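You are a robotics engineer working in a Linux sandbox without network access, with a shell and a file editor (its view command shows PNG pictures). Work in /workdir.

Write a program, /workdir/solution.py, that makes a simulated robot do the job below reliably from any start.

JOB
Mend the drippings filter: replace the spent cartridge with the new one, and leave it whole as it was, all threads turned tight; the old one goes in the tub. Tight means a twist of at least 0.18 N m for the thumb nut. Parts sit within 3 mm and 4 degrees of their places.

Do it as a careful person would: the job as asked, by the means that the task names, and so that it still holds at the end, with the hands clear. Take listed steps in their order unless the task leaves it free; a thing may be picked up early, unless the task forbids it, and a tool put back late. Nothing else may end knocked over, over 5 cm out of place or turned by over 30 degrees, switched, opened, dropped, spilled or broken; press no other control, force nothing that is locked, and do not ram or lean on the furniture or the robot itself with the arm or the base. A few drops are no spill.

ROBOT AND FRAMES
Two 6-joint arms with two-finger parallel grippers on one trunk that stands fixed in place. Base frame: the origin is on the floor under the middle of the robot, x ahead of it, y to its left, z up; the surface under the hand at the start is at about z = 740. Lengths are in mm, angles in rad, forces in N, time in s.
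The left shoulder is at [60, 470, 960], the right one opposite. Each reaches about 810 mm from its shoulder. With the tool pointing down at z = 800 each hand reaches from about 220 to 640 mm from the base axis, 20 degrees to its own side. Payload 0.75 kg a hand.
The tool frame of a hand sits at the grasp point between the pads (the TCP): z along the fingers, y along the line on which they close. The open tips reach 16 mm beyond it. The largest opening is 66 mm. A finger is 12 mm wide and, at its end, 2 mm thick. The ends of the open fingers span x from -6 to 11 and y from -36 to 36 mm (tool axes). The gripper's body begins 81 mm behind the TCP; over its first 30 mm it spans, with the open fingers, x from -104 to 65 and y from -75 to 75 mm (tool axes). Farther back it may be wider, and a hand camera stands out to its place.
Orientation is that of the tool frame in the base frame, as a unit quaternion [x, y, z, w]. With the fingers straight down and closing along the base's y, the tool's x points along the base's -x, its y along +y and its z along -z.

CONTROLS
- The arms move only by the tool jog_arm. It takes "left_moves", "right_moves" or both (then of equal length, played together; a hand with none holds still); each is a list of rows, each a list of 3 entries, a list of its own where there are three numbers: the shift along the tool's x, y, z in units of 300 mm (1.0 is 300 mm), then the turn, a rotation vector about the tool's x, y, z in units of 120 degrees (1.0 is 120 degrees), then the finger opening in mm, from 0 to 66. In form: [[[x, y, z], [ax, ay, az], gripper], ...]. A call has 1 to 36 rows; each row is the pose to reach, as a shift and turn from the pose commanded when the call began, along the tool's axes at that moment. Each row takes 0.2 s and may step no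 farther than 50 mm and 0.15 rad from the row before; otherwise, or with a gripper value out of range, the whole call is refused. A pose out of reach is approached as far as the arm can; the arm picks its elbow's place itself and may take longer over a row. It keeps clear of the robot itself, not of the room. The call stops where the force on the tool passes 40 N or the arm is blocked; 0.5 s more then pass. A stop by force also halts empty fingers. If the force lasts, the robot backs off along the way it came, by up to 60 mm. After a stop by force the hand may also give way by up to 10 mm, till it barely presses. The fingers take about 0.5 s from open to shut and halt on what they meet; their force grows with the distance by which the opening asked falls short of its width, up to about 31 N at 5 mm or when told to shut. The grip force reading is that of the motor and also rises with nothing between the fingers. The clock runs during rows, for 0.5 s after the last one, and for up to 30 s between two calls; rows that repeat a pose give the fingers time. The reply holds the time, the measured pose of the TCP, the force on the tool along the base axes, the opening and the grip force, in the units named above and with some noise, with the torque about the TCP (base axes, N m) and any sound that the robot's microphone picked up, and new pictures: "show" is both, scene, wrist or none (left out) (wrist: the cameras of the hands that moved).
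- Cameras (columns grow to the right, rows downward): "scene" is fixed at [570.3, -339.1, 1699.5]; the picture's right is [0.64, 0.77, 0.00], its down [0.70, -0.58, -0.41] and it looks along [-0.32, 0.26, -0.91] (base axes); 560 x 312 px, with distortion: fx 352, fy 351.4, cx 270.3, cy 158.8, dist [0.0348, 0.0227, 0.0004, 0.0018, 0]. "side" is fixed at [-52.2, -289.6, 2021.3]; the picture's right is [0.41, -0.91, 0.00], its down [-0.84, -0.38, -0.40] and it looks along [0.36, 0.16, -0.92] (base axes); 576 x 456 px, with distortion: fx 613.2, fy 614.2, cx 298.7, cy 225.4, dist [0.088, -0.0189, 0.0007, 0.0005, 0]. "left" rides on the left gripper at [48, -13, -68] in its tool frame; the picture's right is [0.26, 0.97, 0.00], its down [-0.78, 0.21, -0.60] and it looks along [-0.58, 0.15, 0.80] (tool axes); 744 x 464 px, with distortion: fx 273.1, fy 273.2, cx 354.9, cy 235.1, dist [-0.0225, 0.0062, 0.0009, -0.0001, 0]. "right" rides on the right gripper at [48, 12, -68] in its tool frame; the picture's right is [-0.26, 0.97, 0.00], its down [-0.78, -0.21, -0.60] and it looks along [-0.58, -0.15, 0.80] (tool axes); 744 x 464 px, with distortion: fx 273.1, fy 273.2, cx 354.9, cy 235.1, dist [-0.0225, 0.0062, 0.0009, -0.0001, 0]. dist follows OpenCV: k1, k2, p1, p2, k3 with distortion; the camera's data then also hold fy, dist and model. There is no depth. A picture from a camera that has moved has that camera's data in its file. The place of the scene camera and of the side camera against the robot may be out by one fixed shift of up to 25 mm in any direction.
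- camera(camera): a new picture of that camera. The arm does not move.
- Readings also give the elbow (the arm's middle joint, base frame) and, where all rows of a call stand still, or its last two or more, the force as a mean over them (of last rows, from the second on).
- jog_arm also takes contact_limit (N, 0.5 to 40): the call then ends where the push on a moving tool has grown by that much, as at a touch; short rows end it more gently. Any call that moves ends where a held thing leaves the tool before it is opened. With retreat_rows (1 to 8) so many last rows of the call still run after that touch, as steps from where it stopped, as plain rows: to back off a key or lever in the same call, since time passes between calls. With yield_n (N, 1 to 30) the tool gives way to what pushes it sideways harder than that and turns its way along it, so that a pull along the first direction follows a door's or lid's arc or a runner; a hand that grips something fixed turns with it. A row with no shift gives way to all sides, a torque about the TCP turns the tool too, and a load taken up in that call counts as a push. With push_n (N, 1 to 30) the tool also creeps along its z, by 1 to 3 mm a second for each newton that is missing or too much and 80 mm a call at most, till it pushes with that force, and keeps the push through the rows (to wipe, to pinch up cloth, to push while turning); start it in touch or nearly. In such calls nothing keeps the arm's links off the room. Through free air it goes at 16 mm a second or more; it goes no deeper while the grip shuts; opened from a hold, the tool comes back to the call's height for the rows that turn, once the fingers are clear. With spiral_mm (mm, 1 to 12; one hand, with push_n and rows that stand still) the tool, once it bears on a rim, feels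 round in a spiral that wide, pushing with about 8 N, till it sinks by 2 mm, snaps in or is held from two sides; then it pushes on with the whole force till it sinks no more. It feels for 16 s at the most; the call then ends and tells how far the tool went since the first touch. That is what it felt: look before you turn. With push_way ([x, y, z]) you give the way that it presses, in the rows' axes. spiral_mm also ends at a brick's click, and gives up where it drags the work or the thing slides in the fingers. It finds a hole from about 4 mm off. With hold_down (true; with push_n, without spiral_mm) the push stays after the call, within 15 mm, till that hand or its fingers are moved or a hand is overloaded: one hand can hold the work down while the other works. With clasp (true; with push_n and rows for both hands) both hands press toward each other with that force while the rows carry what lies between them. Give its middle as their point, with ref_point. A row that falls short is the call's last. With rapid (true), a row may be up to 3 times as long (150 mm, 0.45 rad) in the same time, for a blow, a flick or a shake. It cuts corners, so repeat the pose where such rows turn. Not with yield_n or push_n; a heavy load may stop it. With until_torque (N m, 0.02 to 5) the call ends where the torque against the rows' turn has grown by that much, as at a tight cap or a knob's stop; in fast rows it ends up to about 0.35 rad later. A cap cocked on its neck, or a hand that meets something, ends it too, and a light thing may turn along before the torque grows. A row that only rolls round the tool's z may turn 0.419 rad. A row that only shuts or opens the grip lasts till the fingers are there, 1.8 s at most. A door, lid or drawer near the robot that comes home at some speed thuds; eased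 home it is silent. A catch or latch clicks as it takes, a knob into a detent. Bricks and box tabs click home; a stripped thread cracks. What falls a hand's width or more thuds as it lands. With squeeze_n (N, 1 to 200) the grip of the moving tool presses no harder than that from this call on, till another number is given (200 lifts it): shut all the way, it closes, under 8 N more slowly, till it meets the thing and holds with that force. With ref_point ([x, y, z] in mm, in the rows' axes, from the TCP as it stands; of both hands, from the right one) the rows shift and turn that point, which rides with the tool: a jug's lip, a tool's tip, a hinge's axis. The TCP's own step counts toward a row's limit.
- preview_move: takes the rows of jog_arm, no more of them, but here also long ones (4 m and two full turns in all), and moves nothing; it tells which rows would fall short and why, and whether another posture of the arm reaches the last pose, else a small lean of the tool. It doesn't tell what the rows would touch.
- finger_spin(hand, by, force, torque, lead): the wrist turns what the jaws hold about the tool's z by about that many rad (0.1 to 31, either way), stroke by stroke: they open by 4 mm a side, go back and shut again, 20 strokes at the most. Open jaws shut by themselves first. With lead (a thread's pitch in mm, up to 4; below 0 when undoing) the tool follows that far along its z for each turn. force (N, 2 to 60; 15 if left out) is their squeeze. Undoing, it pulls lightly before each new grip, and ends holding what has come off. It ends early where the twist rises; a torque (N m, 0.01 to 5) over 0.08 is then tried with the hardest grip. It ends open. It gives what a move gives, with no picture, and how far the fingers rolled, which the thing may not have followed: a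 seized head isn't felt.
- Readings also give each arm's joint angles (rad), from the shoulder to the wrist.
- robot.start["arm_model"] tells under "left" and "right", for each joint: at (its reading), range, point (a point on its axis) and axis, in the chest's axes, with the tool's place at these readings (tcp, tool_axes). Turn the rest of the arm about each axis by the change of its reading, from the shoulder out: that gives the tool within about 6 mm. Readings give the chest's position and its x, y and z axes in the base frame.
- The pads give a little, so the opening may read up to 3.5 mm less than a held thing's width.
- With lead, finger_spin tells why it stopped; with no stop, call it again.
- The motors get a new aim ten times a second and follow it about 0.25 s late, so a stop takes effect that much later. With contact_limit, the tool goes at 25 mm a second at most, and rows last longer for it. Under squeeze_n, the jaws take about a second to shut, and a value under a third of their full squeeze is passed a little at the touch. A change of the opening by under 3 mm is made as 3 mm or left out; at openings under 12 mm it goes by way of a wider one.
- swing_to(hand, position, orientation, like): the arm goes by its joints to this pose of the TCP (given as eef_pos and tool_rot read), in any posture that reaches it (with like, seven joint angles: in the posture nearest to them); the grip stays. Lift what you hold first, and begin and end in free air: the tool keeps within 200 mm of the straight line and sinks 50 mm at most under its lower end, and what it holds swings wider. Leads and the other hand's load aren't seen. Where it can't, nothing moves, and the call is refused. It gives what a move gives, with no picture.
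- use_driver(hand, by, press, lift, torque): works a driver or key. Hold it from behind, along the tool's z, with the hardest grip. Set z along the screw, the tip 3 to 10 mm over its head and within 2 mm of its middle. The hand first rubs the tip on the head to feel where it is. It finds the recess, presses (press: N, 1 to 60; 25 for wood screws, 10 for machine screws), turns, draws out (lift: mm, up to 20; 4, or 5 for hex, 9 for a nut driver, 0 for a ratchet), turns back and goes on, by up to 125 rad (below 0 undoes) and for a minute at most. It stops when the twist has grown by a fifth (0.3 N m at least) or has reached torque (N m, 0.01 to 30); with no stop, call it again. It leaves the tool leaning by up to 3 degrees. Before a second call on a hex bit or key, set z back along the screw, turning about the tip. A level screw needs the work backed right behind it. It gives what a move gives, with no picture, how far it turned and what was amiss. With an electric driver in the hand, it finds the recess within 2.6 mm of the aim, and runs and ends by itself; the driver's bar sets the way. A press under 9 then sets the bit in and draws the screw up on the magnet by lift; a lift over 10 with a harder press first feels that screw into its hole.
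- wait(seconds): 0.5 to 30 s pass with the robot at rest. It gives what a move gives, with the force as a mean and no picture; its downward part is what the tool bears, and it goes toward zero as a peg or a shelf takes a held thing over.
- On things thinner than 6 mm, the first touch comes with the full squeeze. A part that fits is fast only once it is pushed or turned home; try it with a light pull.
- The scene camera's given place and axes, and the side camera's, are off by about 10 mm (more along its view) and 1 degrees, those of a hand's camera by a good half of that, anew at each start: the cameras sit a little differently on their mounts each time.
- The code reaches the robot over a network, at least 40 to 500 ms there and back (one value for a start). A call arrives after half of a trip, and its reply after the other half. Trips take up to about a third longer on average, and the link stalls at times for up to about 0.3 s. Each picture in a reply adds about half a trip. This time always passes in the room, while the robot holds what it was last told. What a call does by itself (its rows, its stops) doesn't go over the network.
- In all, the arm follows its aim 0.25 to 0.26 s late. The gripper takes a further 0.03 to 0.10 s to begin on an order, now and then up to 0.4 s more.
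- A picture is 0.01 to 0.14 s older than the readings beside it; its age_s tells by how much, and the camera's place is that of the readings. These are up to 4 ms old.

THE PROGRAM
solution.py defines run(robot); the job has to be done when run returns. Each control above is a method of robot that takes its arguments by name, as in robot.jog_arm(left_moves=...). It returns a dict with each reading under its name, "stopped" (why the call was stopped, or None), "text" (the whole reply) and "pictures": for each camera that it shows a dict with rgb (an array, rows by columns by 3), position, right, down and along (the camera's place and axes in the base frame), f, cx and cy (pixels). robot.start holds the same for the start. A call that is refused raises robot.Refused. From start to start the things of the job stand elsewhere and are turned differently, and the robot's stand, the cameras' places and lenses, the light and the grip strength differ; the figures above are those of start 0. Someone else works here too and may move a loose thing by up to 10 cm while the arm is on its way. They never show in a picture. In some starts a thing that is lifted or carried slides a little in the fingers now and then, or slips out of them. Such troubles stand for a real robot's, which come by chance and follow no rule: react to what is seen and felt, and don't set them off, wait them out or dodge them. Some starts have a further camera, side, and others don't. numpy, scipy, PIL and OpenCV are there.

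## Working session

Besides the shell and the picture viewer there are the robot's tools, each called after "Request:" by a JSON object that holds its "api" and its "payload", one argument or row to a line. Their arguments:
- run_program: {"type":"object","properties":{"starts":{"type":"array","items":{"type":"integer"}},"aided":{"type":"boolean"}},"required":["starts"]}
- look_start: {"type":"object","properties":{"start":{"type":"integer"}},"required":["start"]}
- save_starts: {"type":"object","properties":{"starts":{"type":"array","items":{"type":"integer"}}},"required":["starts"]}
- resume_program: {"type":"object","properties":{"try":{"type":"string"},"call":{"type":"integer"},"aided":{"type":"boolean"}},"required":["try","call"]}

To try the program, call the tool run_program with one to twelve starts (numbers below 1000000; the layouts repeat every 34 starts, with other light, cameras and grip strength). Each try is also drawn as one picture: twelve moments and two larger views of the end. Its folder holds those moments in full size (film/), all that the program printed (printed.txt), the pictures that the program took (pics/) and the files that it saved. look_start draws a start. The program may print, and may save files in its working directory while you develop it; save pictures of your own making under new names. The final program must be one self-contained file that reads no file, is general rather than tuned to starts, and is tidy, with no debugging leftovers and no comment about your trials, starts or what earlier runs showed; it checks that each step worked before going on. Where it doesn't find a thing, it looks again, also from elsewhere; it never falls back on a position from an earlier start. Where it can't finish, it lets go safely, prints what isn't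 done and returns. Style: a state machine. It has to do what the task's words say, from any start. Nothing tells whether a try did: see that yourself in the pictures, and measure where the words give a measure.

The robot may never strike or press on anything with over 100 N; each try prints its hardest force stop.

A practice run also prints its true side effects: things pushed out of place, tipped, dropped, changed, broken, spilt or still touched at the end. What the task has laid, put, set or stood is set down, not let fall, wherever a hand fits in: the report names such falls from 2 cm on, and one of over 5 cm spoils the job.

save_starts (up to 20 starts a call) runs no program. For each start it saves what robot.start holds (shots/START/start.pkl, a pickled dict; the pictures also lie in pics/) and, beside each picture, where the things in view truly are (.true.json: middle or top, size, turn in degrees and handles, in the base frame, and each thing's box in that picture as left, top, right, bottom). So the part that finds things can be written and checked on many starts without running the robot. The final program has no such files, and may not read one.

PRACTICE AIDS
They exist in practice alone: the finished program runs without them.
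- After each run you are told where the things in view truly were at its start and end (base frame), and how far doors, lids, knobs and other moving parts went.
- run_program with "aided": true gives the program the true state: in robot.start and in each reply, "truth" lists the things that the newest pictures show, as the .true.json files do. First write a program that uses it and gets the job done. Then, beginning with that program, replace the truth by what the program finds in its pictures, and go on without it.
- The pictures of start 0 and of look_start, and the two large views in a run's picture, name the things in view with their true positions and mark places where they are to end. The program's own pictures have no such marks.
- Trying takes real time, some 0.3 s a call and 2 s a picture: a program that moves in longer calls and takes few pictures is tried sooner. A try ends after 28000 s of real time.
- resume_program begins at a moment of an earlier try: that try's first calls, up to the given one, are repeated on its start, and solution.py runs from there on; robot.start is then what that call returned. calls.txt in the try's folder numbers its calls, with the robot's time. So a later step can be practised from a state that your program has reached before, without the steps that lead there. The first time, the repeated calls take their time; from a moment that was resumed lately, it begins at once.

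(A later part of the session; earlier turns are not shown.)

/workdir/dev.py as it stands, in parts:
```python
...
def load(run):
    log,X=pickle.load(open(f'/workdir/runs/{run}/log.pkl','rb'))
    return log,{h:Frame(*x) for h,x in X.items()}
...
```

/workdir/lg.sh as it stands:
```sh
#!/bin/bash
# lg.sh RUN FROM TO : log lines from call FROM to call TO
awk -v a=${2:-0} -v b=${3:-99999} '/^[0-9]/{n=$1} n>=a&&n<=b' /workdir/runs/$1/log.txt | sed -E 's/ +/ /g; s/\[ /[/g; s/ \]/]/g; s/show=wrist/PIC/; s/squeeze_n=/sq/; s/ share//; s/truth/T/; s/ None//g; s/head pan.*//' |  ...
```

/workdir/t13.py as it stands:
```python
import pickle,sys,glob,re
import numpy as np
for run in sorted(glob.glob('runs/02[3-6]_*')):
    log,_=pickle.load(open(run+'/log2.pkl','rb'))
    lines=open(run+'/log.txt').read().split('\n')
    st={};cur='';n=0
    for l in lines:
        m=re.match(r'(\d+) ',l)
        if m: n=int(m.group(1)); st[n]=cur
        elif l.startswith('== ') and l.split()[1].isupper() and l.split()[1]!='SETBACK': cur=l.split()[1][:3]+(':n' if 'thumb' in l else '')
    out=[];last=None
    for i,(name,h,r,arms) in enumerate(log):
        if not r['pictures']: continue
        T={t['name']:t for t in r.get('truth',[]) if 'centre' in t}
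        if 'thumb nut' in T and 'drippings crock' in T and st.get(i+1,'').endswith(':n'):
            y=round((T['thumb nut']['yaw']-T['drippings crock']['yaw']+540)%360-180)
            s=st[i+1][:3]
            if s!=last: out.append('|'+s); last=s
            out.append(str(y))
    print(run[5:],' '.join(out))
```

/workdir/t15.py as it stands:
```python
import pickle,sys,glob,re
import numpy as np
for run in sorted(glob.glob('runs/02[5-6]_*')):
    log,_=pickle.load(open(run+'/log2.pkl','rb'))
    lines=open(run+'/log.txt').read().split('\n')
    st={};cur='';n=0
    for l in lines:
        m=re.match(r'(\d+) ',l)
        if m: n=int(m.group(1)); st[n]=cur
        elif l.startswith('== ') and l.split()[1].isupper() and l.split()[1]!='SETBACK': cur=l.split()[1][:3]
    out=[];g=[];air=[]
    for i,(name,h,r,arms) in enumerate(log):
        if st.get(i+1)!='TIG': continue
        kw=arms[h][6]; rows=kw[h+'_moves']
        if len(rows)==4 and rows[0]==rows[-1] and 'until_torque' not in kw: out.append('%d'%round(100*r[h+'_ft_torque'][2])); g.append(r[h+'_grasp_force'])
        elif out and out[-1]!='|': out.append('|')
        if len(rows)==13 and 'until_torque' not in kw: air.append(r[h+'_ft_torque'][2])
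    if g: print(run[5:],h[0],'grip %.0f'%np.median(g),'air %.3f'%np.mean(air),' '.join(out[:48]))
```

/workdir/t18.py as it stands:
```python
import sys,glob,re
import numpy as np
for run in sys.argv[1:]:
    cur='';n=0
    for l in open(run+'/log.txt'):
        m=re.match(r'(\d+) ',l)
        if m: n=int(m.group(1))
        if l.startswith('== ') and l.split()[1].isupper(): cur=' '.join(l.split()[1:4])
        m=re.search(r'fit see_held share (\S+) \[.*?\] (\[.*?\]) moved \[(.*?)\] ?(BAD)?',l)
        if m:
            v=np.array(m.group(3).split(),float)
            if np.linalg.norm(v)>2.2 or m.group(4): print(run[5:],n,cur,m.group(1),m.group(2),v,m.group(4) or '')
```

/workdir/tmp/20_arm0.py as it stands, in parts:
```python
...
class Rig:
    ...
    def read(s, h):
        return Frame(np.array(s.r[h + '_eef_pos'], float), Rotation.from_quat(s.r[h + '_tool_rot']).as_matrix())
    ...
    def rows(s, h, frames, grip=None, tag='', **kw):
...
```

Request:
{"api": "run_program", "payload": {
  "starts": [33,1,26,2,9,3],
  "aided": true
}}

```text
start 33: the program ran to its end; ended at 848 s after 512 calls; force stops 0; side effects: none; picture: runs/029_start33/film.png
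truly, at the start (base frame, mm): drippings crock middle [414.0, 9.0, 816.0], turned -90.0 degrees; new cartridge middle [487.0, -218.0, 757.0], turned -110.0 degrees; hopper sleeve middle [414.0, 9.0, 875.0], turned -90.0 degrees; strainer basket middle [414.0, 9.0, 918.0], turned -90.0 degrees; filter lid middle [414.0, 9.0, 945.0], turned -90.0 degrees; scrap top [397.0, -335.0, 744.0], turned -93.0 degrees; kit label middle [347.0, 600.0, 815.0], turned -90.0 degrees; label feeder middle [373.0, 600.0, 777.0], turned -90.0 degrees; green box right inner wall middle [304.0, 758.0, 741.0], turned to 0.0 degrees (shut 90.0, open 0.0); green box right wall top middle [304.0, 793.0, 741.0], turned to 0.0 degrees (shut 90.0, open 0.0); green box right back ear middle [402.0, 835.0, 741.0], turned to 0.0 degrees (shut 90.0, open 0.0); green box right outer wall middle [304.0, 829.0, 741.0], turned to 0.0 degrees (shut 90.0, open 0.0); green box right lid wing middle [502.0, 849.0, 741.0], turned to 0.0 degrees (shut 90.0, open 0.0); green box right front ear middle [206.0, 835.0, 741.0], turned to -0.0 degrees (shut 90.0, open 0.0); tub middle [397.0, -335.0, 760.0], turned -93.0 degrees; green box back wall middle [403.0, 970.0, 741.0], turned to -0.0 degrees (shut 90.0, open 0.0)
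truly, at the end (base frame, mm): drippings crock middle [413.0, 9.0, 816.0], turned -91.0 degrees; new cartridge middle [413.0, 10.0, 851.0], turned -108.0 degrees; hopper sleeve middle [413.0, 10.0, 875.0], turned -90.0 degrees; strainer basket middle [412.0, 11.0, 918.0], turned -89.0 degrees; filter lid middle [412.0, 10.0, 945.0], turned -91.0 degrees; spent cartridge middle [396.0, -334.0, 761.0], turned -56.0 degrees; scrap top [398.0, -334.0, 744.0], turned -93.0 degrees; kit label middle [347.0, 600.0, 815.0], turned -90.0 degrees; tub middle [398.0, -334.0, 760.0], turned -93.0 degrees; label feeder middle [373.0, 600.0, 777.0], turned -90.0 degrees
truly, parts that move: green box right inner wall turns from 90 (shut) to 0 (open) degrees: 0 at the start, 0 to 0 on the way, 0 at the end; green box right wall top turns from 90 (shut) to 0 (open) degrees: 0 at the start, 0 to 0 on the way, 0 at the end; green box right back ear turns from 90 (shut) to 0 (open) degrees: 0 at the start, 0 to 0 on the way, 0 at the end; green box right outer wall turns from 90 (shut) to 0 (open) degrees: 0 at the start, 0 to 0 on the way, 0 at the end; green box right lid wing turns from 90 (shut) to 0 (open) degrees: 0 at the start, 0 to 0 on the way, 0 at the end; green box right front ear turns from 90 (shut) to 0 (open) degrees: -0 at the start, -0 to -0 on the way, -0 at the end; green box back wall turns from 90 (shut) to 0 (open) degrees: -0 at the start, -0 to -0 on the way, -0 at the end
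The new cartridge is in, the filter is whole and tight, and the spent one is in the tub.

start 1: the program ran to its end; ended at 932 s after 562 calls; force stops 0; side effects: none; picture: runs/029_start1/film.png
truly, at the start (base frame, mm): drippings crock middle [489.0, 89.0, 816.0], turned -152.0 degrees; new cartridge middle [317.0, -32.0, 757.0], turned -129.0 degrees; hopper sleeve middle [489.0, 89.0, 875.0], turned -152.0 degrees; strainer basket middle [489.0, 89.0, 918.0], turned -152.0 degrees; filter lid middle [489.0, 89.0, 945.0], turned -152.0 degrees; scrap top [467.0, -313.0, 744.0], turned -110.0 degrees; kit label middle [397.0, 600.0, 815.0], turned -90.0 degrees; green box right inner wall middle [354.0, 758.0, 741.0], turned to 0.0 degrees (shut 90.0, open 0.0); label feeder middle [423.0, 600.0, 777.0], turned -90.0 degrees; green box right wall top middle [354.0, 793.0, 741.0], turned to 0.0 degrees (shut 90.0, open 0.0); green box right outer wall middle [354.0, 829.0, 741.0], turned to 0.0 degrees (shut 90.0, open 0.0); green box right front ear middle [256.0, 835.0, 741.0], turned to -0.0 degrees (shut 90.0, open 0.0); green box right back ear middle [452.0, 835.0, 741.0], turned to 0.0 degrees (shut 90.0, open 0.0); green box middle [354.0, 970.0, 741.0], turned -90.0 degrees; green box front wall middle [255.0, 970.0, 741.0], turned to 0.0 degrees (shut 90.0, open 0.0); green box right lid wing middle [552.0, 849.0, 741.0], turned to 0.0 degrees (shut 90.0, open 0.0)
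truly, at the end (base frame, mm): drippings crock middle [486.0, 89.0, 816.0], turned -154.0 degrees; new cartridge middle [487.0, 89.0, 851.0], turned -108.0 degrees; hopper sleeve middle [486.0, 88.0, 875.0], turned -158.0 degrees; strainer basket middle [485.0, 88.0, 918.0], turned 169.0 degrees; filter lid middle [484.0, 89.0, 945.0], turned 176.0 degrees; spent cartridge middle [468.0, -309.0, 761.0], turned -114.0 degrees; scrap top [468.0, -313.0, 744.0], turned -110.0 degrees; tub middle [468.0, -313.0, 760.0], turned -110.0 degrees
truly, parts that move: green box right inner wall turns from 90 (shut) to 0 (open) degrees: 0 at the start, 0 to 0 on the way, 0 at the end; green box right wall top turns from 90 (shut) to 0 (open) degrees: 0 at the start, 0 to 0 on the way, 0 at the end; green box right outer wall turns from 90 (shut) to 0 (open) degrees: 0 at the start, 0 to 0 on the way, 0 at the end; green box right front ear turns from 90 (shut) to 0 (open) degrees: -0 at the start, -0 to -0 on the way, -0 at the end; green box right back ear turns from 90 (shut) to 0 (open) degrees: 0 at the start, 0 to 0 on the way, 0 at the end; green box front wall turns from 90 (shut) to 0 (open) degrees: 0 at the start, 0 to 0 on the way, 0 at the end; green box right lid wing turns from 90 (shut) to 0 (open) degrees: 0 at the start, 0 to 0 on the way, 0 at the end
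setback at call 203 SET_DOWN stopped in row 10 (left hand): the held thing left the tool; the commanded pose is now the measured one
setback at call 270 CHOOSE the clamp disc is out of reach
setback at call 288 CHOOSE the clamp disc is out of reach
The new cartridge is in, the filter is whole and tight, and the spent one is in the tub.

start 26: the program ran to its end; ended at 808 s after 489 calls; force stops 0; side effects: none; picture: runs/029_start26/film.png
truly, at the start (base frame, mm): drippings crock middle [455.0, -54.0, 816.0], turned -81.0 degrees; new cartridge middle [356.0, 136.0, 757.0], turned -125.0 degrees; hopper sleeve middle [455.0, -54.0, 875.0], turned -81.0 degrees; strainer basket middle [455.0, -54.0, 918.0], turned -81.0 degrees; filter lid middle [455.0, -54.0, 945.0], turned -81.0 degrees; scrap top [258.0, -275.0, 744.0], turned -91.0 degrees; tub middle [258.0, -275.0, 760.0], turned -91.0 degrees
truly, at the end (base frame, mm): drippings crock middle [454.0, -55.0, 816.0], turned -81.0 degrees; new cartridge middle [455.0, -55.0, 851.0], turned -124.0 degrees; hopper sleeve middle [455.0, -56.0, 875.0], turned -79.0 degrees; strainer basket middle [455.0, -56.0, 918.0], turned -82.0 degrees; filter lid middle [455.0, -56.0, 945.0], turned -80.0 degrees; spent cartridge middle [251.0, -272.0, 761.0], turned -11.0 degrees; scrap top [258.0, -274.0, 744.0], turned -91.0 degrees; tub middle [258.0, -274.0, 760.0], turned -91.0 degrees; kit label middle [347.0, 650.0, 815.0], turned -90.0 degrees; label feeder middle [373.0, 650.0, 777.0], turned -90.0 degrees
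The new cartridge is in, the filter is whole and tight, and the spent one is in the tub.

start 2: the program ran to its end; ended at 870 s after 487 calls; force stops 0; side effects: none; picture: runs/029_start2/film.png
truly, at the start (base frame, mm): drippings crock middle [357.0, 52.0, 816.0], turned -141.0 degrees; new cartridge middle [338.0, -135.0, 757.0], turned -139.0 degrees; hopper sleeve middle [357.0, 52.0, 875.0], turned -141.0 degrees; strainer basket middle [357.0, 52.0, 918.0], turned -141.0 degrees; filter lid middle [357.0, 52.0, 945.0], turned -141.0 degrees; scrap top [383.0, -277.0, 744.0], turned -102.0 degrees; tub middle [383.0, -277.0, 760.0], turned -102.0 degrees; drippings filter leaflet middle [603.0, -66.0, 873.0], turned -87.0 degrees
truly, at the end (base frame, mm): drippings crock middle [356.0, 53.0, 816.0], turned -141.0 degrees; new cartridge middle [357.0, 53.0, 851.0], turned -172.0 degrees; hopper sleeve middle [356.0, 53.0, 875.0], turned -145.0 degrees; strainer basket middle [356.0, 54.0, 918.0], turned -137.0 degrees; filter lid middle [355.0, 55.0, 945.0], turned -139.0 degrees; spent cartridge middle [377.0, -276.0, 761.0], turned -100.0 degrees; scrap top [385.0, -276.0, 744.0], turned -102.0 degrees; tub middle [385.0, -276.0, 760.0], turned -102.0 degrees
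truly, parts that move: green box right lid wing turns from 90 (shut) to 0 (open) degrees: 0 at the start, 0 to 0 on the way, 0 at the end; green box right inner wall turns from 90 (shut) to 0 (open) degrees: 0 at the start, 0 to 0 on the way, 0 at the end; green box right wall top turns from 90 (shut) to 0 (open) degrees: 0 at the start, 0 to 0 on the way, 0 at the end; green box right outer wall turns from 90 (shut) to 0 (open) degrees: 0 at the start, 0 to 0 on the way, 0 at the end; green box right front ear turns from 90 (shut) to 0 (open) degrees: -0 at the start, -0 to -0 on the way, -0 at the end
setback at call 400 APPROACH the hopper sleeve isn't where it was
The new cartridge is in, the filter is whole and tight, and the spent one is in the tub.

start 9: the program ran to its end; ended at 574 s after 347 calls; force stops 0; side effects: none; picture: runs/029_start9/film.png
truly, at the start (base frame, mm): drippings crock middle [444.0, 151.0, 816.0], turned -44.0 degrees; new cartridge middle [473.0, -40.0, 757.0], turned -134.0 degrees; hopper sleeve middle [444.0, 151.0, 875.0], turned -44.0 degrees; strainer basket middle [444.0, 151.0, 918.0], turned -44.0 degrees; filter lid middle [444.0, 151.0, 945.0], turned -44.0 degrees; scrap top [517.0, -208.0, 744.0], turned -5.0 degrees; kit label middle [397.0, 650.0, 815.0], turned -90.0 degrees; green box right inner wall middle [354.0, 808.0, 741.0], turned to 0.0 degrees (shut 90.0, open 0.0); label feeder middle [423.0, 650.0, 777.0], turned -90.0 degrees; green box right wall top middle [354.0, 843.0, 741.0], turned to 0.0 degrees (shut 90.0, open 0.0); green box right front ear middle [256.0, 885.0, 741.0], turned to -0.0 degrees (shut 90.0, open 0.0); green box right outer wall middle [354.0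, 879.0, 741.0], turned to 0.0 degrees (shut 90.0, open 0.0); green box right back ear middle [451.0, 885.0, 741.0], turned to 0.0 degrees (shut 90.0, open 0.0); green box front wall middle [255.0, 1020.0, 741.0], turned to 0.0 degrees (shut 90.0, open 0.0); green box middle [354.0, 1020.0, 741.0], turned -90.0 degrees; tub middle [517.0, -208.0, 760.0], turned -5.0 degrees
truly, at the end (base frame, mm): drippings crock middle [444.0, 151.0, 816.0], turned -44.0 degrees; new cartridge middle [445.0, 151.0, 851.0], turned -55.0 degrees; clamp disc middle [434.0, 282.0, 746.0], turned -92.0 degrees; hopper sleeve middle [314.0, 257.0, 795.0], turned -74.0 degrees; strainer basket middle [321.0, 14.0, 754.0], turned -68.0 degrees; filter lid middle [524.0, 307.0, 759.0], turned -24.0 degrees; thumb nut middle [437.0, 434.0, 747.0], turned 157.0 degrees; spent cartridge middle [511.0, -215.0, 761.0], turned -96.0 degrees; scrap top [517.0, -208.0, 744.0], turned -5.0 degrees; kit label middle [397.0, 650.0, 815.0], turned -90.0 degrees; label feeder middle [423.0, 650.0, 777.0], turned -90.0 degrees
truly, parts that move: green box right inner wall turns from 90 (shut) to 0 (open) degrees: 0 at the start, 0 to 0 on the way, 0 at the end; green box right wall top turns from 90 (shut) to 0 (open) degrees: 0 at the start, 0 to 0 on the way, 0 at the end; green box right front ear turns from 90 (shut) to 0 (open) degrees: -0 at the start, -0 to -0 on the way, -0 at the end; green box right outer wall turns from 90 (shut) to 0 (open) degrees: 0 at the start, 0 to 0 on the way, 0 at the end; green box right back ear turns from 90 (shut) to 0 (open) degrees: 0 at the start, 0 to 0 on the way, 0 at the end; green box front wall turns from 90 (shut) to 0 (open) degrees: 0 at the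 start, 0 to 0 on the way, 0 at the end
setback at call 197 SET_DOWN stopped in row 5 (left hand): the held thing left the tool; the commanded pose is now the measured one
setback at call 273 CHOOSE the clamp disc is out of reach
setback at call 296 GRASP the fingers missed the clamp disc
setback at call 306 GRASP the fingers missed the clamp disc
setback at call 315 GRASP the fingers missed the clamp disc
setback at call 324 GRASP the fingers missed the clamp disc
setback at call 334 GRASP the fingers missed the clamp disc
setback at call 343 GRASP the fingers missed the clamp disc
Given up, as the fingers missed the clamp disc. Not done: the clamp disc isn't on the filter; the thumb nut isn't on the filter; the hopper sleeve isn't on the filter; the strainer basket isn't on the filter; the filter lid isn't on the filter; the thumb nut isn't tight.

start 3: the program ran to its end; ended at 777 s after 505 calls; force stops 0; side effects: none; picture: runs/029_start3/film.png
truly, at the start (base frame, mm): drippings crock middle [412.0, 47.0, 816.0], turned -82.0 degrees; new cartridge middle [379.0, -171.0, 757.0], turned -40.0 degrees; hopper sleeve middle [412.0, 47.0, 875.0], turned -82.0 degrees; strainer basket middle [412.0, 47.0, 918.0], turned -82.0 degrees; filter lid middle [412.0, 47.0, 945.0], turned -82.0 degrees; scrap top [358.0, -333.0, 744.0], turned -125.0 degrees; kit label middle [347.0, 650.0, 815.0], turned -90.0 degrees; label feeder middle [373.0, 650.0, 777.0], turned -90.0 degrees; green box right inner wall middle [304.0, 808.0, 741.0], turned to 0.0 degrees (shut 90.0, open 0.0); green box right wall top middle [304.0, 843.0, 741.0], turned to 0.0 degrees (shut 90.0, open 0.0); green box right outer wall middle [304.0, 879.0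, 741.0], turned to 0.0 degrees (shut 90.0, open 0.0); green box right back ear middle [401.0, 885.0, 741.0], turned to 0.0 degrees (shut 90.0, open 0.0); green box right front ear middle [206.0, 885.0, 741.0], turned to -0.0 degrees (shut 90.0, open 0.0); tub middle [358.0, -333.0, 760.0], turned -125.0 degrees; green box right lid wing middle [501.0, 899.0, 741.0], turned to 0.0 degrees (shut 90.0, open 0.0)
truly, at the end (base frame, mm): drippings crock middle [410.0, 48.0, 816.0], turned -83.0 degrees; new cartridge middle [411.0, 49.0, 851.0], turned 41.0 degrees; hopper sleeve middle [410.0, 49.0, 875.0], turned -88.0 degrees; strainer basket middle [409.0, 50.0, 918.0], turned -3.0 degrees; filter lid middle [409.0, 50.0, 945.0], turned -83.0 degrees; spent cartridge middle [351.0, -326.0, 761.0], turned -177.0 degrees; scrap top [358.0, -333.0, 744.0], turned -125.0 degrees; tub middle [358.0, -333.0, 760.0], turned -125.0 degrees; kit label middle [347.0, 650.0, 815.0], turned -90.0 degrees; label feeder middle [373.0, 650.0, 777.0], turned -90.0 degrees
truly, parts that move: green box right inner wall turns from 90 (shut) to 0 (open) degrees: 0 at the start, 0 to 0 on the way, 0 at the end; green box right wall top turns from 90 (shut) to 0 (open) degrees: 0 at the start, 0 to 0 on the way, 0 at the end; green box right outer wall turns from 90 (shut) to 0 (open) degrees: 0 at the start, 0 to 0 on the way, 0 at the end; green box right back ear turns from 90 (shut) to 0 (open) degrees: 0 at the start, 0 to 0 on the way, 0 at the end; green box right front ear turns from 90 (shut) to 0 (open) degrees: -0 at the start, -0 to -0 on the way, -0 at the end; green box right lid wing turns from 90 (shut) to 0 (open) degrees: 0 at the start, 0 to 0 on the way, 0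 at the end
The new cartridge is in, the filter is whole and tight, and the spent one is in the tub.
```

```bash
cd /workdir && ./lg.sh 029_start9 188 206 150 | grep -v "fit scan" | grep -v "T spent\|T drip\|T new\|T hop\|T str\|T filt\|T thu"; grep "truth clamp" runs/029_start9/log.txt | tail -4; echo; ./lg.sh 029_start1 194 212 150 | grep -v "fit scan"| grep -v "T spent\|T drip\|T new\|T hop\|T str\|T filt\|T thu"; python3 t18.py runs/029_*; python3 t13.py | head -0; sed -i 's/02\[5-6\]_\*/029_*/' t15.py; python3 t15.py
```

```text
188 l 15 t 328.3 [442.1 138.4 929.6] [-0.7 0.4] F [2 -1 5] Tz -0.02 roll -0.01 gap 41.8 
189 l 1 PIC t 329.2 [441.9 138.5 929.2] [-0.7 0.5] F [2 -2 4] Tz -0.01 roll -0.01 gap 41.8 
 fit see_filter 0.74/333 [438.8 141.4 827.3] [0.4 -0.4] moved [0. 0.2 0.1] 
 fit see 0.49/214 [438.9 141.2 868.3] [0.7 -0.9] moved [-0.2 0.1 1.] 
190 l 3 t 331.3 [441.5 137.8 904.4] [-0.7 0.9] F [3 -1 5] Tz 0.01 roll -0.00 gap 41.8 
191 l 1 PIC t 332.2 [441.3 137.9 903.8] [-0.8 0.9] F [2 -1 4] Tz 0.01 roll 0.00 gap 41.8 
 fit see_filter 0.65/305 [438.9 141. 827.] [0.8 -0.5] moved [0. -0.4 -0.3] 
 fit see 0.58/232 [439. 140.9 867.6] [-0.1 0.3] moved [-0.4 0.2 0.6] 
== GRASP clamp disc rise 6.2
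192 l 1 t 333.5 [442.7 138.3 905.3] [0.1 -0.6] F [14 -12 0] Tz 0.02 roll -0.01 gap 41.8 
193 l 3 t 334.8 [442.5 138.5 888.3] [0.2 -0.6] F [3 -2 4] Tz 0.05 roll -0.01 gap 41.8 
194 l 2 sq200 t 336.3 [442.2 139. 887.7] [0.2 -0.4] F [4 -4 9] Tz 0.04 roll -0.02 gap 21.0 
195 l 4 t 337.8 [441.3 137.7 921.9] [0.2 -0.4] F [0 -1 -8] Tz 0.01 roll -0.01 gap 21.0 
196 l 1 PIC t 338.6 [441.7 137.5 922.5] [0.3 -0.5] F [0 0 -8] Tz 0.01 roll -0.01 gap 21.0 
 T clamp disc [444.0, 150.0, 909.0] -42.0 0
 fit see_held 0.58/213 [439.5 139.6 902.4] [-0.6 0.5] moved [1. 0.2 0.] 
== SET_DOWN clamp disc rise 6.2
197 l 19 t 341.3 [427.1 200.2 937.4] [0.2 -0.5] F [-4 3 -3] Tz 0.01 roll 0.04 gap 0.0 stopped in row 5 (left hand): the held thing left the tool; the 
== SETBACK stopped in row 5 (left hand): the held thing left the tool; the commanded pose is now the measured one
== RECOVER clamp disc rise 6.2
198 l 2 sq200 t 342.4 [427.2 200.1 937.5] [0.2 -0.5] F [-4 3 -1] Tz -0.02 roll 0.04 gap 0.0 
199 l 1 t 343.2 [427.2 200.1 937.6] [0.2 -0.5] F [-3 3 -1] Tz 0.01 roll 0.04 gap 0.0 
200 l 2 sq200 t 344.9 [427.3 200. 937.7] [0.3 -0.5] F [-3 3 -2] Tz -0.01 roll 0.03 gap 41.6 
201 l 4 t 346.4 [428.1 199.2 977.1] [0.1 -0.4] F [1 0 -6] Tz 0.02 roll 0.03 gap 41.6 
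== CHOOSE rise 6.2
== SEARCH clamp disc rise 6.2
202 l 3 t 347.7 [428.1 199.3 1014.7] [0.3 -0.5] F [0 1 -7] Tz 0.04 roll 0.04 gap 41.6 
203 l 10 t 350.5 [285.7 236.9 1014.9] [0. 0.] F [8 -8 4] Tz -0.01 roll 0.60 gap 65.5 
204 l 1 PIC t 351.3 [285.5 236.9 1014.8] [-0. 0.] F [8 -7 4] Tz -0.01 roll 0.60 gap 65.5 
205 l 11 t 354.4 [362.8 331.4 1014.2] [0.1 0.] F [-10 2 -4] Tz -0.03 roll -0.65 gap 65.5 
206 l 1 PIC t 355.3 [363.2 331.6 1014.2] [0.1 0.1] F [-9 3 -4] Tz 0.0 roll -0.65 gap 65.5 
 T clamp disc [428.0, 296.0, 746.0] -89.0 180
== CHOOSE rise 6.2
== APPROACH spent cartridge left 15 yaw -41 -68 TABLE [296. -120. 739.] rise 6.2
      truth clamp disc [428.0, 296.0, 746.0] -89.0 180
      truth clamp disc [429.0, 299.0, 746.0] -90.0 180
      truth clamp disc [430.0, 294.0, 746.0] -92.0 180
      truth clamp disc [432.0, 286.0, 746.0] -92.0 180

194 l 15 t 350.6 [487.6 81.9 928.6] [3.2 -2.8] F [2 -2 4] Tz -0.04 roll -0.00 gap 41.7 
195 l 1 PIC t 351.5 [487.6 82. 927.9] [3.2 -2.8] F [2 -2 5] Tz -0.01 roll -0.00 gap 41.7 
 fit see_filter 0.73/305 [484. 84. 826.8] [0.2 -0.2] moved [-0.1 -0.2 -0.] 
 fit see 0.43/199 [484. 83.8 869.4] [-0.7 0.] moved [-0.1 0. 2.6] 
196 l 3 t 353.5 [486.5 80.3 907.6] [0.7 -0.4] F [-12 12 -2] Tz -0.02 roll -0.00 gap 41.7 
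197 l 1 PIC t 354.4 [486.5 80.2 907.5] [0.7 -0.4] F [-11 11 0] Tz -0.03 roll -0.00 gap 41.7 
 fit see_filter 0.67/316 [484.2 84. 827.4] [0.4 -0.1] moved [0.3 0. 0.6] 
 fit see 0.55/208 [484.5 83.8 867.7] [0.4 0.1] moved [-0. -0.1 0.3] 
== GRASP clamp disc rise 6.2
198 l 4 t 356.5 [488.5 82. 888.] [0.1 -0.3] F [4 -5 8] Tz 0.0 roll 0.00 gap 41.7 
199 l 1 t 357.4 [487.3 81.6 887.8] [-0.3 -0.4] F [9 -8 1] Tz 0.04 roll -0.00 gap 41.7 
200 l 2 sq200 t 358.8 [486.9 81.3 887.8] [-0.4 -0.4] F [4 -4 0] Tz 0.0 roll -0.00 gap 20.9 
201 l 4 t 360.3 [488.4 80.8 920.4] [-0.2 -0.5] F [-17 14 -4] Tz 0.03 roll -0.00 gap 20.9 
202 l 1 PIC t 361.2 [488.4 80.6 920.4] [-0.2 -0.5] F [-15 14 -4] Tz 0.0 roll -0.00 gap 20.9 
 T clamp disc [490.0, 89.0, 907.0] -152.0 0
 fit see_held 0.57/184 [486. 83. 900.1] [-0.6 0.] moved [0. -0.1 -0.3] 
== SET_DOWN clamp disc rise 6.2
203 l 23 t 365.0 [482.2 172.9 933.6] [0.1 -1.] F [5 -4 2] Tz -0.04 roll 0.04 gap 0.0 stopped in row 10 (left hand): the held thing left the tool; the 
== SETBACK stopped in row 10 (left hand): the held thing left the tool; the commanded pose is now the measured one
== RECOVER clamp disc rise 6.2
204 l 2 sq200 t 366.1 [481.1 173.6 933.7] [-0.2 -0.8] F [-7 5 -2] Tz 0.01 roll 0.04 gap 0.0 
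205 l 1 t 367.0 [481.2 173.6 933.8] [-0.2 -0.8] F [5 -3 1] Tz 0.02 roll 0.04 gap 0.0 
206 l 2 sq200 t 368.8 [481. 173.6 933.4] [-0.3 -0.8] F [-5 3 -3] Tz 0.02 roll 0.04 gap 41.9 
207 l 4 t 370.3 [481.2 173.1 974.1] [-0.6 -0.7] F [0 0 -6] Tz -0.03 roll 0.04 gap 41.9 
== CHOOSE rise 6.2
== SEARCH clamp disc rise 6.2
208 l 3 t 371.6 [481.5 173. 1013.2] [-0.9 -0.5] F [-16 12 -6] Tz -0.02 roll 0.04 gap 41.9 
209 l 12 t 374.8 [342.4 214. 1015.2] [-0.2 -0.2] F [10 -7 2] Tz 0.01 roll 0.56 gap 65.8 
210 l 1 PIC t 375.7 [342.3 214.1 1015.2] [-0.2 -0.2] F [9 -8 3] Tz -0.01 roll 0.56 gap 65.8 
 T clamp disc [504.0, 268.0, 752.0] -164.0 12
211 l 11 t 378.9 [419.7 304.9 1013.1] [0.2 0.1] F [-10 4 -4] Tz 0.02 roll -0.61 gap 65.8 
212 l 1 PIC t 379.8 [420.1 304.7 1013.1] [0.2 0.2] F [-10 3 -4] Tz 0.06 roll -0.61 gap 65.8 
== CHOOSE rise 6.2
== APPROACH spent cartridge right 40 yaw 53 92 TUB [460. -312. 743.] rise 6.2
029_start1 245 GRASP new cartridge 0.66/225 [ 0.6 -0.7] [0.6 2.1 1.2] 
029_start1 247 MOUNT new cartridge 0.59/240 [1.4 1.2] [-0.5 -0.3 -8.2] 
029_start1 505 MOUNT strainer basket 0.77/289 [ 0.4 -0.6] [-0.   0.  -3.2] 
029_start3 42 SET_DOWN filter lid 0.28/150 [3.7 0.3] [-3.  -2.5 -5.2] BAD
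029_start3 76 GRASP hopper sleeve 0.89/163 [ 0.5 -1.7] [-0.9  2.3 -0.9] 
029_start3 293 MOUNT thumb nut 0.69/88 [ 0.7 -1.5] [-0.4  0.4 -2.4] 
029_start33 62 SET_DOWN strainer basket 0.72/295 [ 0.2 -0.3] [ 0.   0.  -2.5] 
029_start33 77 GRASP hopper sleeve 0.75/254 [ 0.9 -1.2] [ 0.6  1.7 -3.8] 
029_start33 209 SET_DOWN clamp disc 0.61/190 [0.7 0.2] [-0.3  0.  -4.3] 
029_start9 75 GRASP hopper sleeve 0.77/212 [ 0.5 -1.9] [ 1.2  2.3 -1. ] 
029_start9 258 GRASP new cartridge 0.72/247 [ 0.4 -1.1] [1.5 2.3 1.1] 
029_start2 l grip 33 air -0.009 18 16 13 6 | 23 28 |
029_start26 r grip 32 air 0.003 18 15 24 |
029_start3 l grip 33 air -0.004 12 11 | 32 27 29 35 |
029_start33 l grip 28 air 0.007 17 15 18 21 17 15 6 |Exception ignored on flushing sys.stdout:
BrokenPipeError: [Errno 32] Broken pipe
```

```bash
cd /workdir; cat > tight.py <<'E'
import pickle,sys,glob,re
import numpy as np
for run in sys.argv[1:]:
    log,_=pickle.load(open(run+'/log2.pkl','rb'))
    lines=open(run+'/log.txt').read().split('\n')
    st={};cur='';n=0
    for l in lines:
        m=re.match(r'(\d+) ',l)
        if m: n=int(m.group(1)); st[n]=cur
        elif l.startswith('== ') and l.split()[1].isupper() and l.split()[1]!='SETBACK': cur=l.split()[1][:3]
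    out=[];y0=None;tot=0;roll=0
    for i,(name,h,r,arms) in enumerate(log):
        T={t['name']:t for t in r.get('truth',[]) if 'centre' in t} if r['pictures'] else {}
        if st.get(i+1)!='TIG': continue
        kw=arms[h][6]; rows=kw[h+'_moves']
        if len(rows)>=4 and rows[-3]==rows[-1] and 'until_torque' not in kw and rows[-1][1][2]: out.append('%d'%round(100*r[h+'_ft_torque'][2])); g=r[h+'_grasp_force']; F=r[h+'_wrist_force'][2]
        elif r['stopped']: out.append('STOP')
        if 'thumb nut' in T and 'drippings crock' in T:
            c=T['drippings crock']; out.append('(%d|%d,%d,%d)'%((T['thumb nut']['yaw']-c['yaw']+540)%360-180,*c['centre'][:2],c['yaw']))
    if 'STOP' in out: print(run[5:],'grip %.0f Fz %.0f'%(g,F),out[0],' '.join(out[max(0,out.index('STOP')-1):]))
    elif out: print(run[5:],'NOSTOP',' '.join(out))
E
python3 tight.py runs/029_*; grep -h "truth" runs/029_start2/log.txt | grep sleeve | tail -5
```

```text
029_start1 grip 30 Fz 10 (-82|488,89,-153) (-81|487,89,-154) STOP (165|486,89,-154) (164|486,89,-154) 14 17 17 26 18 24 37 (148|486,89,-154) (148|486,89,-154)
029_start2 grip 33 Fz 14 (-138|356,52,-140) (-134|356,53,-141) STOP (92|356,53,-141) 13 18 16 13 6 13 23 28 34 (68|356,53,-141) (68|356,53,-141)
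029_start26 grip 33 Fz 10 (-126|455,-55,-81) (-123|454,-55,-81) STOP (107|454,-55,-81) 7 7 13 18 15 24 14 20 22 27 32 30 43 (62|454,-55,-81) (61|454,-55,-81)
029_start3 NOSTOP (-127|412,48,-82) (-67|412,48,-82) (-7|412,48,-82) (53|412,48,-82) (113|412,48,-82) (175|412,48,-82) (-128|411,48,-82) 5 6 5 10 9 7 7 9 11 5 11 14 12 12 11 14 12 11 25 28 32 27 29 35 (84|411,48,-83) (84|411,48,-83)
029_start33 grip 26 Fz 19 (-112|413,9,-90) (-91|413,9,-91) STOP (130|413,9,-91) 14 17 15 18 21 17 15 6 22 27 26 29 30 34 (98|413,9,-91) (98|413,9,-91)
      truth hopper sleeve [430.0, 385.0, 795.0] -131.0 0
      truth hopper sleeve [427.0, 386.0, 817.0] -133.0 1
      truth hopper sleeve [357.0, 52.0, 964.0] -145.0 1
      truth hopper sleeve [356.0, 52.0, 884.0] -144.0 1
      truth hopper sleeve [356.0, 53.0, 875.0] -145.0 0
```

```bash
cd /workdir; ls; wc -l src/*; cat mk.sh; cat src/30_parts.py
```

```text
__pycache__
base.py
bx.py
bx.sh
dev.py
dv.py
ed.py
ex.py
fake.py
fing.py
fing2.py
geo.py
lg.sh
mk.sh
mont.py
moved.py
pics
rs.sh
runs
shots
solution.py
src
start0
t1.py
t10.py
t11.py
t12.py
t13.py
t14.py
t15.py
t16.py
t17.py
t18.py
t19.py
t2.py
t20.py
t3.py
t4.py
t5.py
t6.py
t7.py
t8.py
t9.py
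tight.py
tmp
tplan.py
x1.py
x2.py
  444 src/10_vision.py
  386 src/20_arm.py
  169 src/30_parts.py
  196 src/40_world.py
  569 src/50_job.py
   81 src/90_dev.py
 1845 total
#!/bin/bash
cd /workdir; cat src/[1-5]*.py > solution.py; [ "$1" = final ] || cat src/90_dev.py >> solution.py; python3 -m py_compile solution.py && wc -l solution.py


# ------------------------------------------------------------------ the filter's parts

@dataclass(frozen=True, eq=False)
class Part:
    """A part of the filter. Its own heights count from its foot; seat and entry from the crock's step."""
    name: str
    shape: Shape
    radius: float
    height: float
    seat: float         # where its foot is when it is in place
    entry: float        # where its foot is when it meets what guides it there
    band: float         # the height at which the pads take it
    pad: tuple          # where that point of its axis then lies, in the left tool's frame
    width: float        # the fingers' gap when they hold it
    opening: float
    leans: tuple = (0, 15, 30, 40)
    yaws: tuple = (0, -20, 20, -40, 40, -70, 70)

    @property
    def on_rod(self):
        return self.entry == ROD_TIP

    @property
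    def shallow(self):
        """Whether the fingertips reach so little below the part's top that it is best carried low, over bare table."""
        return self.height - self.band + TIP - self.pad[2] < 10

    def grasp(self, foot, R, side):
        """The tool's frame that holds the part when its foot is at a point."""
        return Frame(foot + self.band * UP - R @ (np.array(self.pad) * [1, side, 1]), R)


STEP_HEIGHT, ROD_TIP, NUT_TRAVEL = 88.0, 64.0, 6.2
CROCK = Shape(((63, -8.2), (50.9, -8.2), (48.6, 0)), (), ((0, 62, -88, -8.2), (0, 48.5, -8, 0), (0, 27.6, 0, 5.5)))
SEAL = Shape(((28.1, 5.1), (28.1, 0.2)))
CARTRIDGE = Shape(((26, 34), (26, 0.3), (26, 31), (3.8, 34)), ((26, 3, 31),), ((0, 25.5, 0, 34),))

LID = Part("filter lid",
           Shape(((58, 9.5), (13.7, 39.5), (14.7, 28.4)), ((14.3, 29, 39),),
                 ((0, 14, 29, 39), (0, 57.8, 8, 9.5), (0, 35, 8, 14))),
           58.5, 40, 97, 105, 34, (3, 0, 4), 28.8, 56)
BASKET = Part("strainer basket",
              Shape(((58.4, 28.5), (47.7, 28.5), (43.5, 3), (7, 25.7), (6.8, 3)), ((7, 3.5, 25.5),),
                    ((47.7, 58.3, 25.5, 28.5), (0, 7, 3, 25.7), (45, 48, 0.5, 25.5), (0, 45, 0.5, 3))),
              58.5, 28.5, 76.5, 102, 18, (3, 0, 6.5), 13.0, 38)
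SLEEVE = Part("hopper sleeve",
              Shape(((54.4, 110), (53.1, 109.9), (51.8, 108.4), (54.7, 0.3), (52, 0.2)), ((54.4, 5, 105),),
                    ((51.9, 54.4, 0, 108.4),)),
              54.5, 110, -8.2, 0, 102, (3, -53.3, 0), 3.2, 32, (0,), (0, 30, 60, 90))
NUT = Part("thumb nut",
           Shape(((14.1, 14.5), (13.8, 5.8), (3.2, 15.2)), ((14, 6, 14),), ((0, 13.6, 5.8, 14.5),)),
           14.5, 15, 52, ROD_TIP, 10, (3, 0, 9), 26.8, 48, (0,))
DISC = Part("clamp disc",
            Shape(((28.2, 3.1), (28.3, 0.1), (11, 12), (11, 3.2)), ((11, 3.5, 11.5),), ((0, 27.8, 0, 3), (0, 10.8, 3, 12))),
            28.5, 12, 40, ROD_TIP, 8, (3.5, 0, 11.5), 21.6, 42, (0,))
SPENT = Part("spent cartridge", CARTRIDGE, 26.5, 34, 6, ROD_TIP, 22, (3, 0, 5), 51.2, 66)
NEW = Part("new cartridge", CARTRIDGE, 26.5, 34, 6, ROD_TIP, 22, (3, 0, 5), 51.2, 66)

WHOLE = (LID.shape.raised(LID.seat) + Shape(((63, -8.2), (55, -7.7)), (), ((0, 54.3, -8, 105),)) + CROCK.bulk())
TUB_RADIUS, TUB_FLOOR, TUB_HEIGHT = 88.0, 4.0, 40.0
LEAFLET_HALF, LEAFLET_BACK, LEAFLET_HEIGHT = 210.0, 135.0, 265.0
TABLE_ABOUT = 740.0
BLUE, YELLOW = 0.45, -0.6


# ------------------------------------------------------------------ finding things

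def find_whole_filter(view):
    """The closed filter, by its blue lid; the place is that of the crock's step."""
    blue = ((view.tint() > BLUE) & (view.hidden == 0)).astype(np.uint8)
    _, _, stats, middles = cv2.connectedComponentsWithStats(blue)
    for k in 1 + np.argsort(-stats[1:, cv2.CC_STAT_AREA])[:3]:
        guess = view.on_level(middles[k], TABLE_ABOUT + STEP_HEIGHT + LID.entry)[0] - 8 * UP
        if stats[k, cv2.CC_STAT_AREA] > 150 and np.linalg.norm(guess - view.frame.p) < 600:
            step = locate(LID.shape, Axis(guess, UP), view, (40, 30), 6, tries=6).place.raised(-LID.seat)
            fit = refine(WHOLE, step, [view], step, 10, 5, reaches=(9, 6, 4, 3, 2, 1.5))
            if fit.share > 0.6 and fit.count > 80:
                return fit.place
    return None


def find_tub(views, table, others=()):
    """The middle of the yellow tub's floor: upright lines through it are yellow at both ends in every view."""
    ends = np.array([level_grid(table + TUB_FLOOR), level_grid(table + TUB_HEIGHT)])
    votes = np.zeros(ends.shape[1:3])
    for view in views:
        yellow, seen = view.sample(view.tint(), view.project(ends)) < YELLOW, view.covers(ends, 900, others)
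        near = (550 / np.linalg.norm(ends[1] - view.frame.p, axis=2)) ** 2
        votes += near * ((yellow & seen).all(0) * 1.0 - (~yellow & seen).any(0))
    votes = np.clip(votes, -1, 1).astype(np.float32)
    cells = np.mgrid[-104:105:CELL, -104:105:CELL].transpose(1, 2, 0)
    best, middle = 0.4, None
    for yaw in np.radians(np.arange(0, 90, 6)):
        out = np.abs(cells @ turn(UP * yaw)[:2, :2]).max(2)
        inside, around = out < 60, (out > 64) & (out < 80)
        kernel = (2 * inside / inside.sum() - around / around.sum()) / 3
        score = cv2.filter2D(votes, -1, kernel.astype(np.float32), borderType=cv2.BORDER_CONSTANT)
        if score.max() > best:
            best, middle = score.max(), ends[0].reshape(-1, 3)[score.argmax()]
    return middle


def shows_tub(view, middle, others):
    """Whether what a view shows of the floor round a point is the tub's."""
    floor = ring(Axis(middle, UP), 42, 36)
    seen = view.covers(floor, others=others)
    return seen.sum() > 3 and np.mean(view.sample(view.tint(80), view.project(floor))[seen] < YELLOW / 2) > 0.8


def find_leaflet(views, table):
    """The frame at the middle of the leaning leaflet's foot, with x pointing behind it."""
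    corners = np.array([(0, -LEAFLET_HALF, 1), (0, LEAFLET_HALF, 1), (LEAFLET_BACK, LEAFLET_HALF, LEAFLET_HEIGHT),
                        (LEAFLET_BACK, -LEAFLET_HALF, LEAFLET_HEIGHT)])
    sides = np.roll(corners, -1, 0) - corners
    outline = np.vstack([corners + sides * (k + 0.5) / 12 for k in range(12)])
    tangents = np.tile(unit(sides), (12, 1))

    def best_of(middle, spans, steps, blur):
        x, y, yaws = (m + np.arange(-span, span + 1e-6, step) for m, span, step in zip(middle, spans, steps))
        feet = np.array([(a, b, table) for a in x for b in y])
        scores = np.zeros((len(yaws), len(feet)))
        for row, R in zip(scores, turn(np.outer(np.radians(yaws), UP))):
            for view in views:
                pixels, normals = view.normals(feet[:, None] + outline @ R.T, tangents @ R.T)
                row += (view.edge_score(pixels, normals, blur) * view.shows(pixels)).mean(1) / len(views)
        row, column = np.unravel_index(scores.argmax(), scores.shape)
        return (*feet[column, :2], yaws[row]), scores.max()

    rough, _ = best_of((580, 0, 0), (180, 252, 36), (10, 14, 3), 3)
    (x, y, yaw), score = best_of(rough, (9, 12, 2), (3, 4, 1), 1.5)
    return Frame(np.array([x, y, table]), turn(UP * math.radians(yaw))) if score > 0.15 else None


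def find_bare_table(views, table):
    """A map of where some view shows a good patch of plain, light surface."""
    grid = level_grid(table)
    bare, near, patch = np.zeros(grid.shape[:2], np.uint8), np.ones((3, 3)), disc_of(36)
    for view in views:
        top = view.sample(cv2.GaussianBlur(view.tone, (0, 0), 1.0), view.project(grid))
        rough = (cv2.dilate(top, near) - cv2.erode(top, near)).max(2)
        plain = view.covers(grid) & (rough < 0.055) & (top.mean(2) > 0.65)
        bare |= cv2.morphologyEx(plain.astype(np.uint8), cv2.MORPH_OPEN, patch)
    return bare


def disc_of(radius):
    size = 2 * round(radius / CELL) + 1
    return cv2.getStructuringElement(cv2.MORPH_ELLIPSE, (size, size))


def fit_joint_errors(arms, sightings):
    """Sets the arms' reading errors so that all sightings show one upright filter; gives its place."""
    def misses(values):
        errors, step = dict(zip(arms, values[3:].reshape(-1, 6))), values[:3]
        out = [values[3:] / math.radians(1.3), [(step[2] - STEP_HEIGHT - TABLE_ABOUT) / 3]]
        for arm, q, seen in sightings:
            place = arm.true_tool(q, errors[arm]) @ seen
            loose = 0.6 + np.linalg.norm(seen.at(LID.seat)) / 200
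            out.append(np.r_[(place.at(LID.seat) - LID.seat * UP - step) / loose, place.a[:2] / math.radians(0.3)])
        return np.concatenate(out)

    arm, q, seen = sightings[0]
    start = np.concatenate([(arm.true_tool(q, arm.errors) @ seen).p] + [arm.errors for arm in arms])
    values = least_squares(misses, start, loss="soft_l1", x_scale=[1] * 3 + [0.01] * (len(start) - 3)).x
    for arm, errors in zip(arms, values[3:].reshape(-1, 6)):
        arm.errors = errors
    return Axis(values[:3], UP)
```

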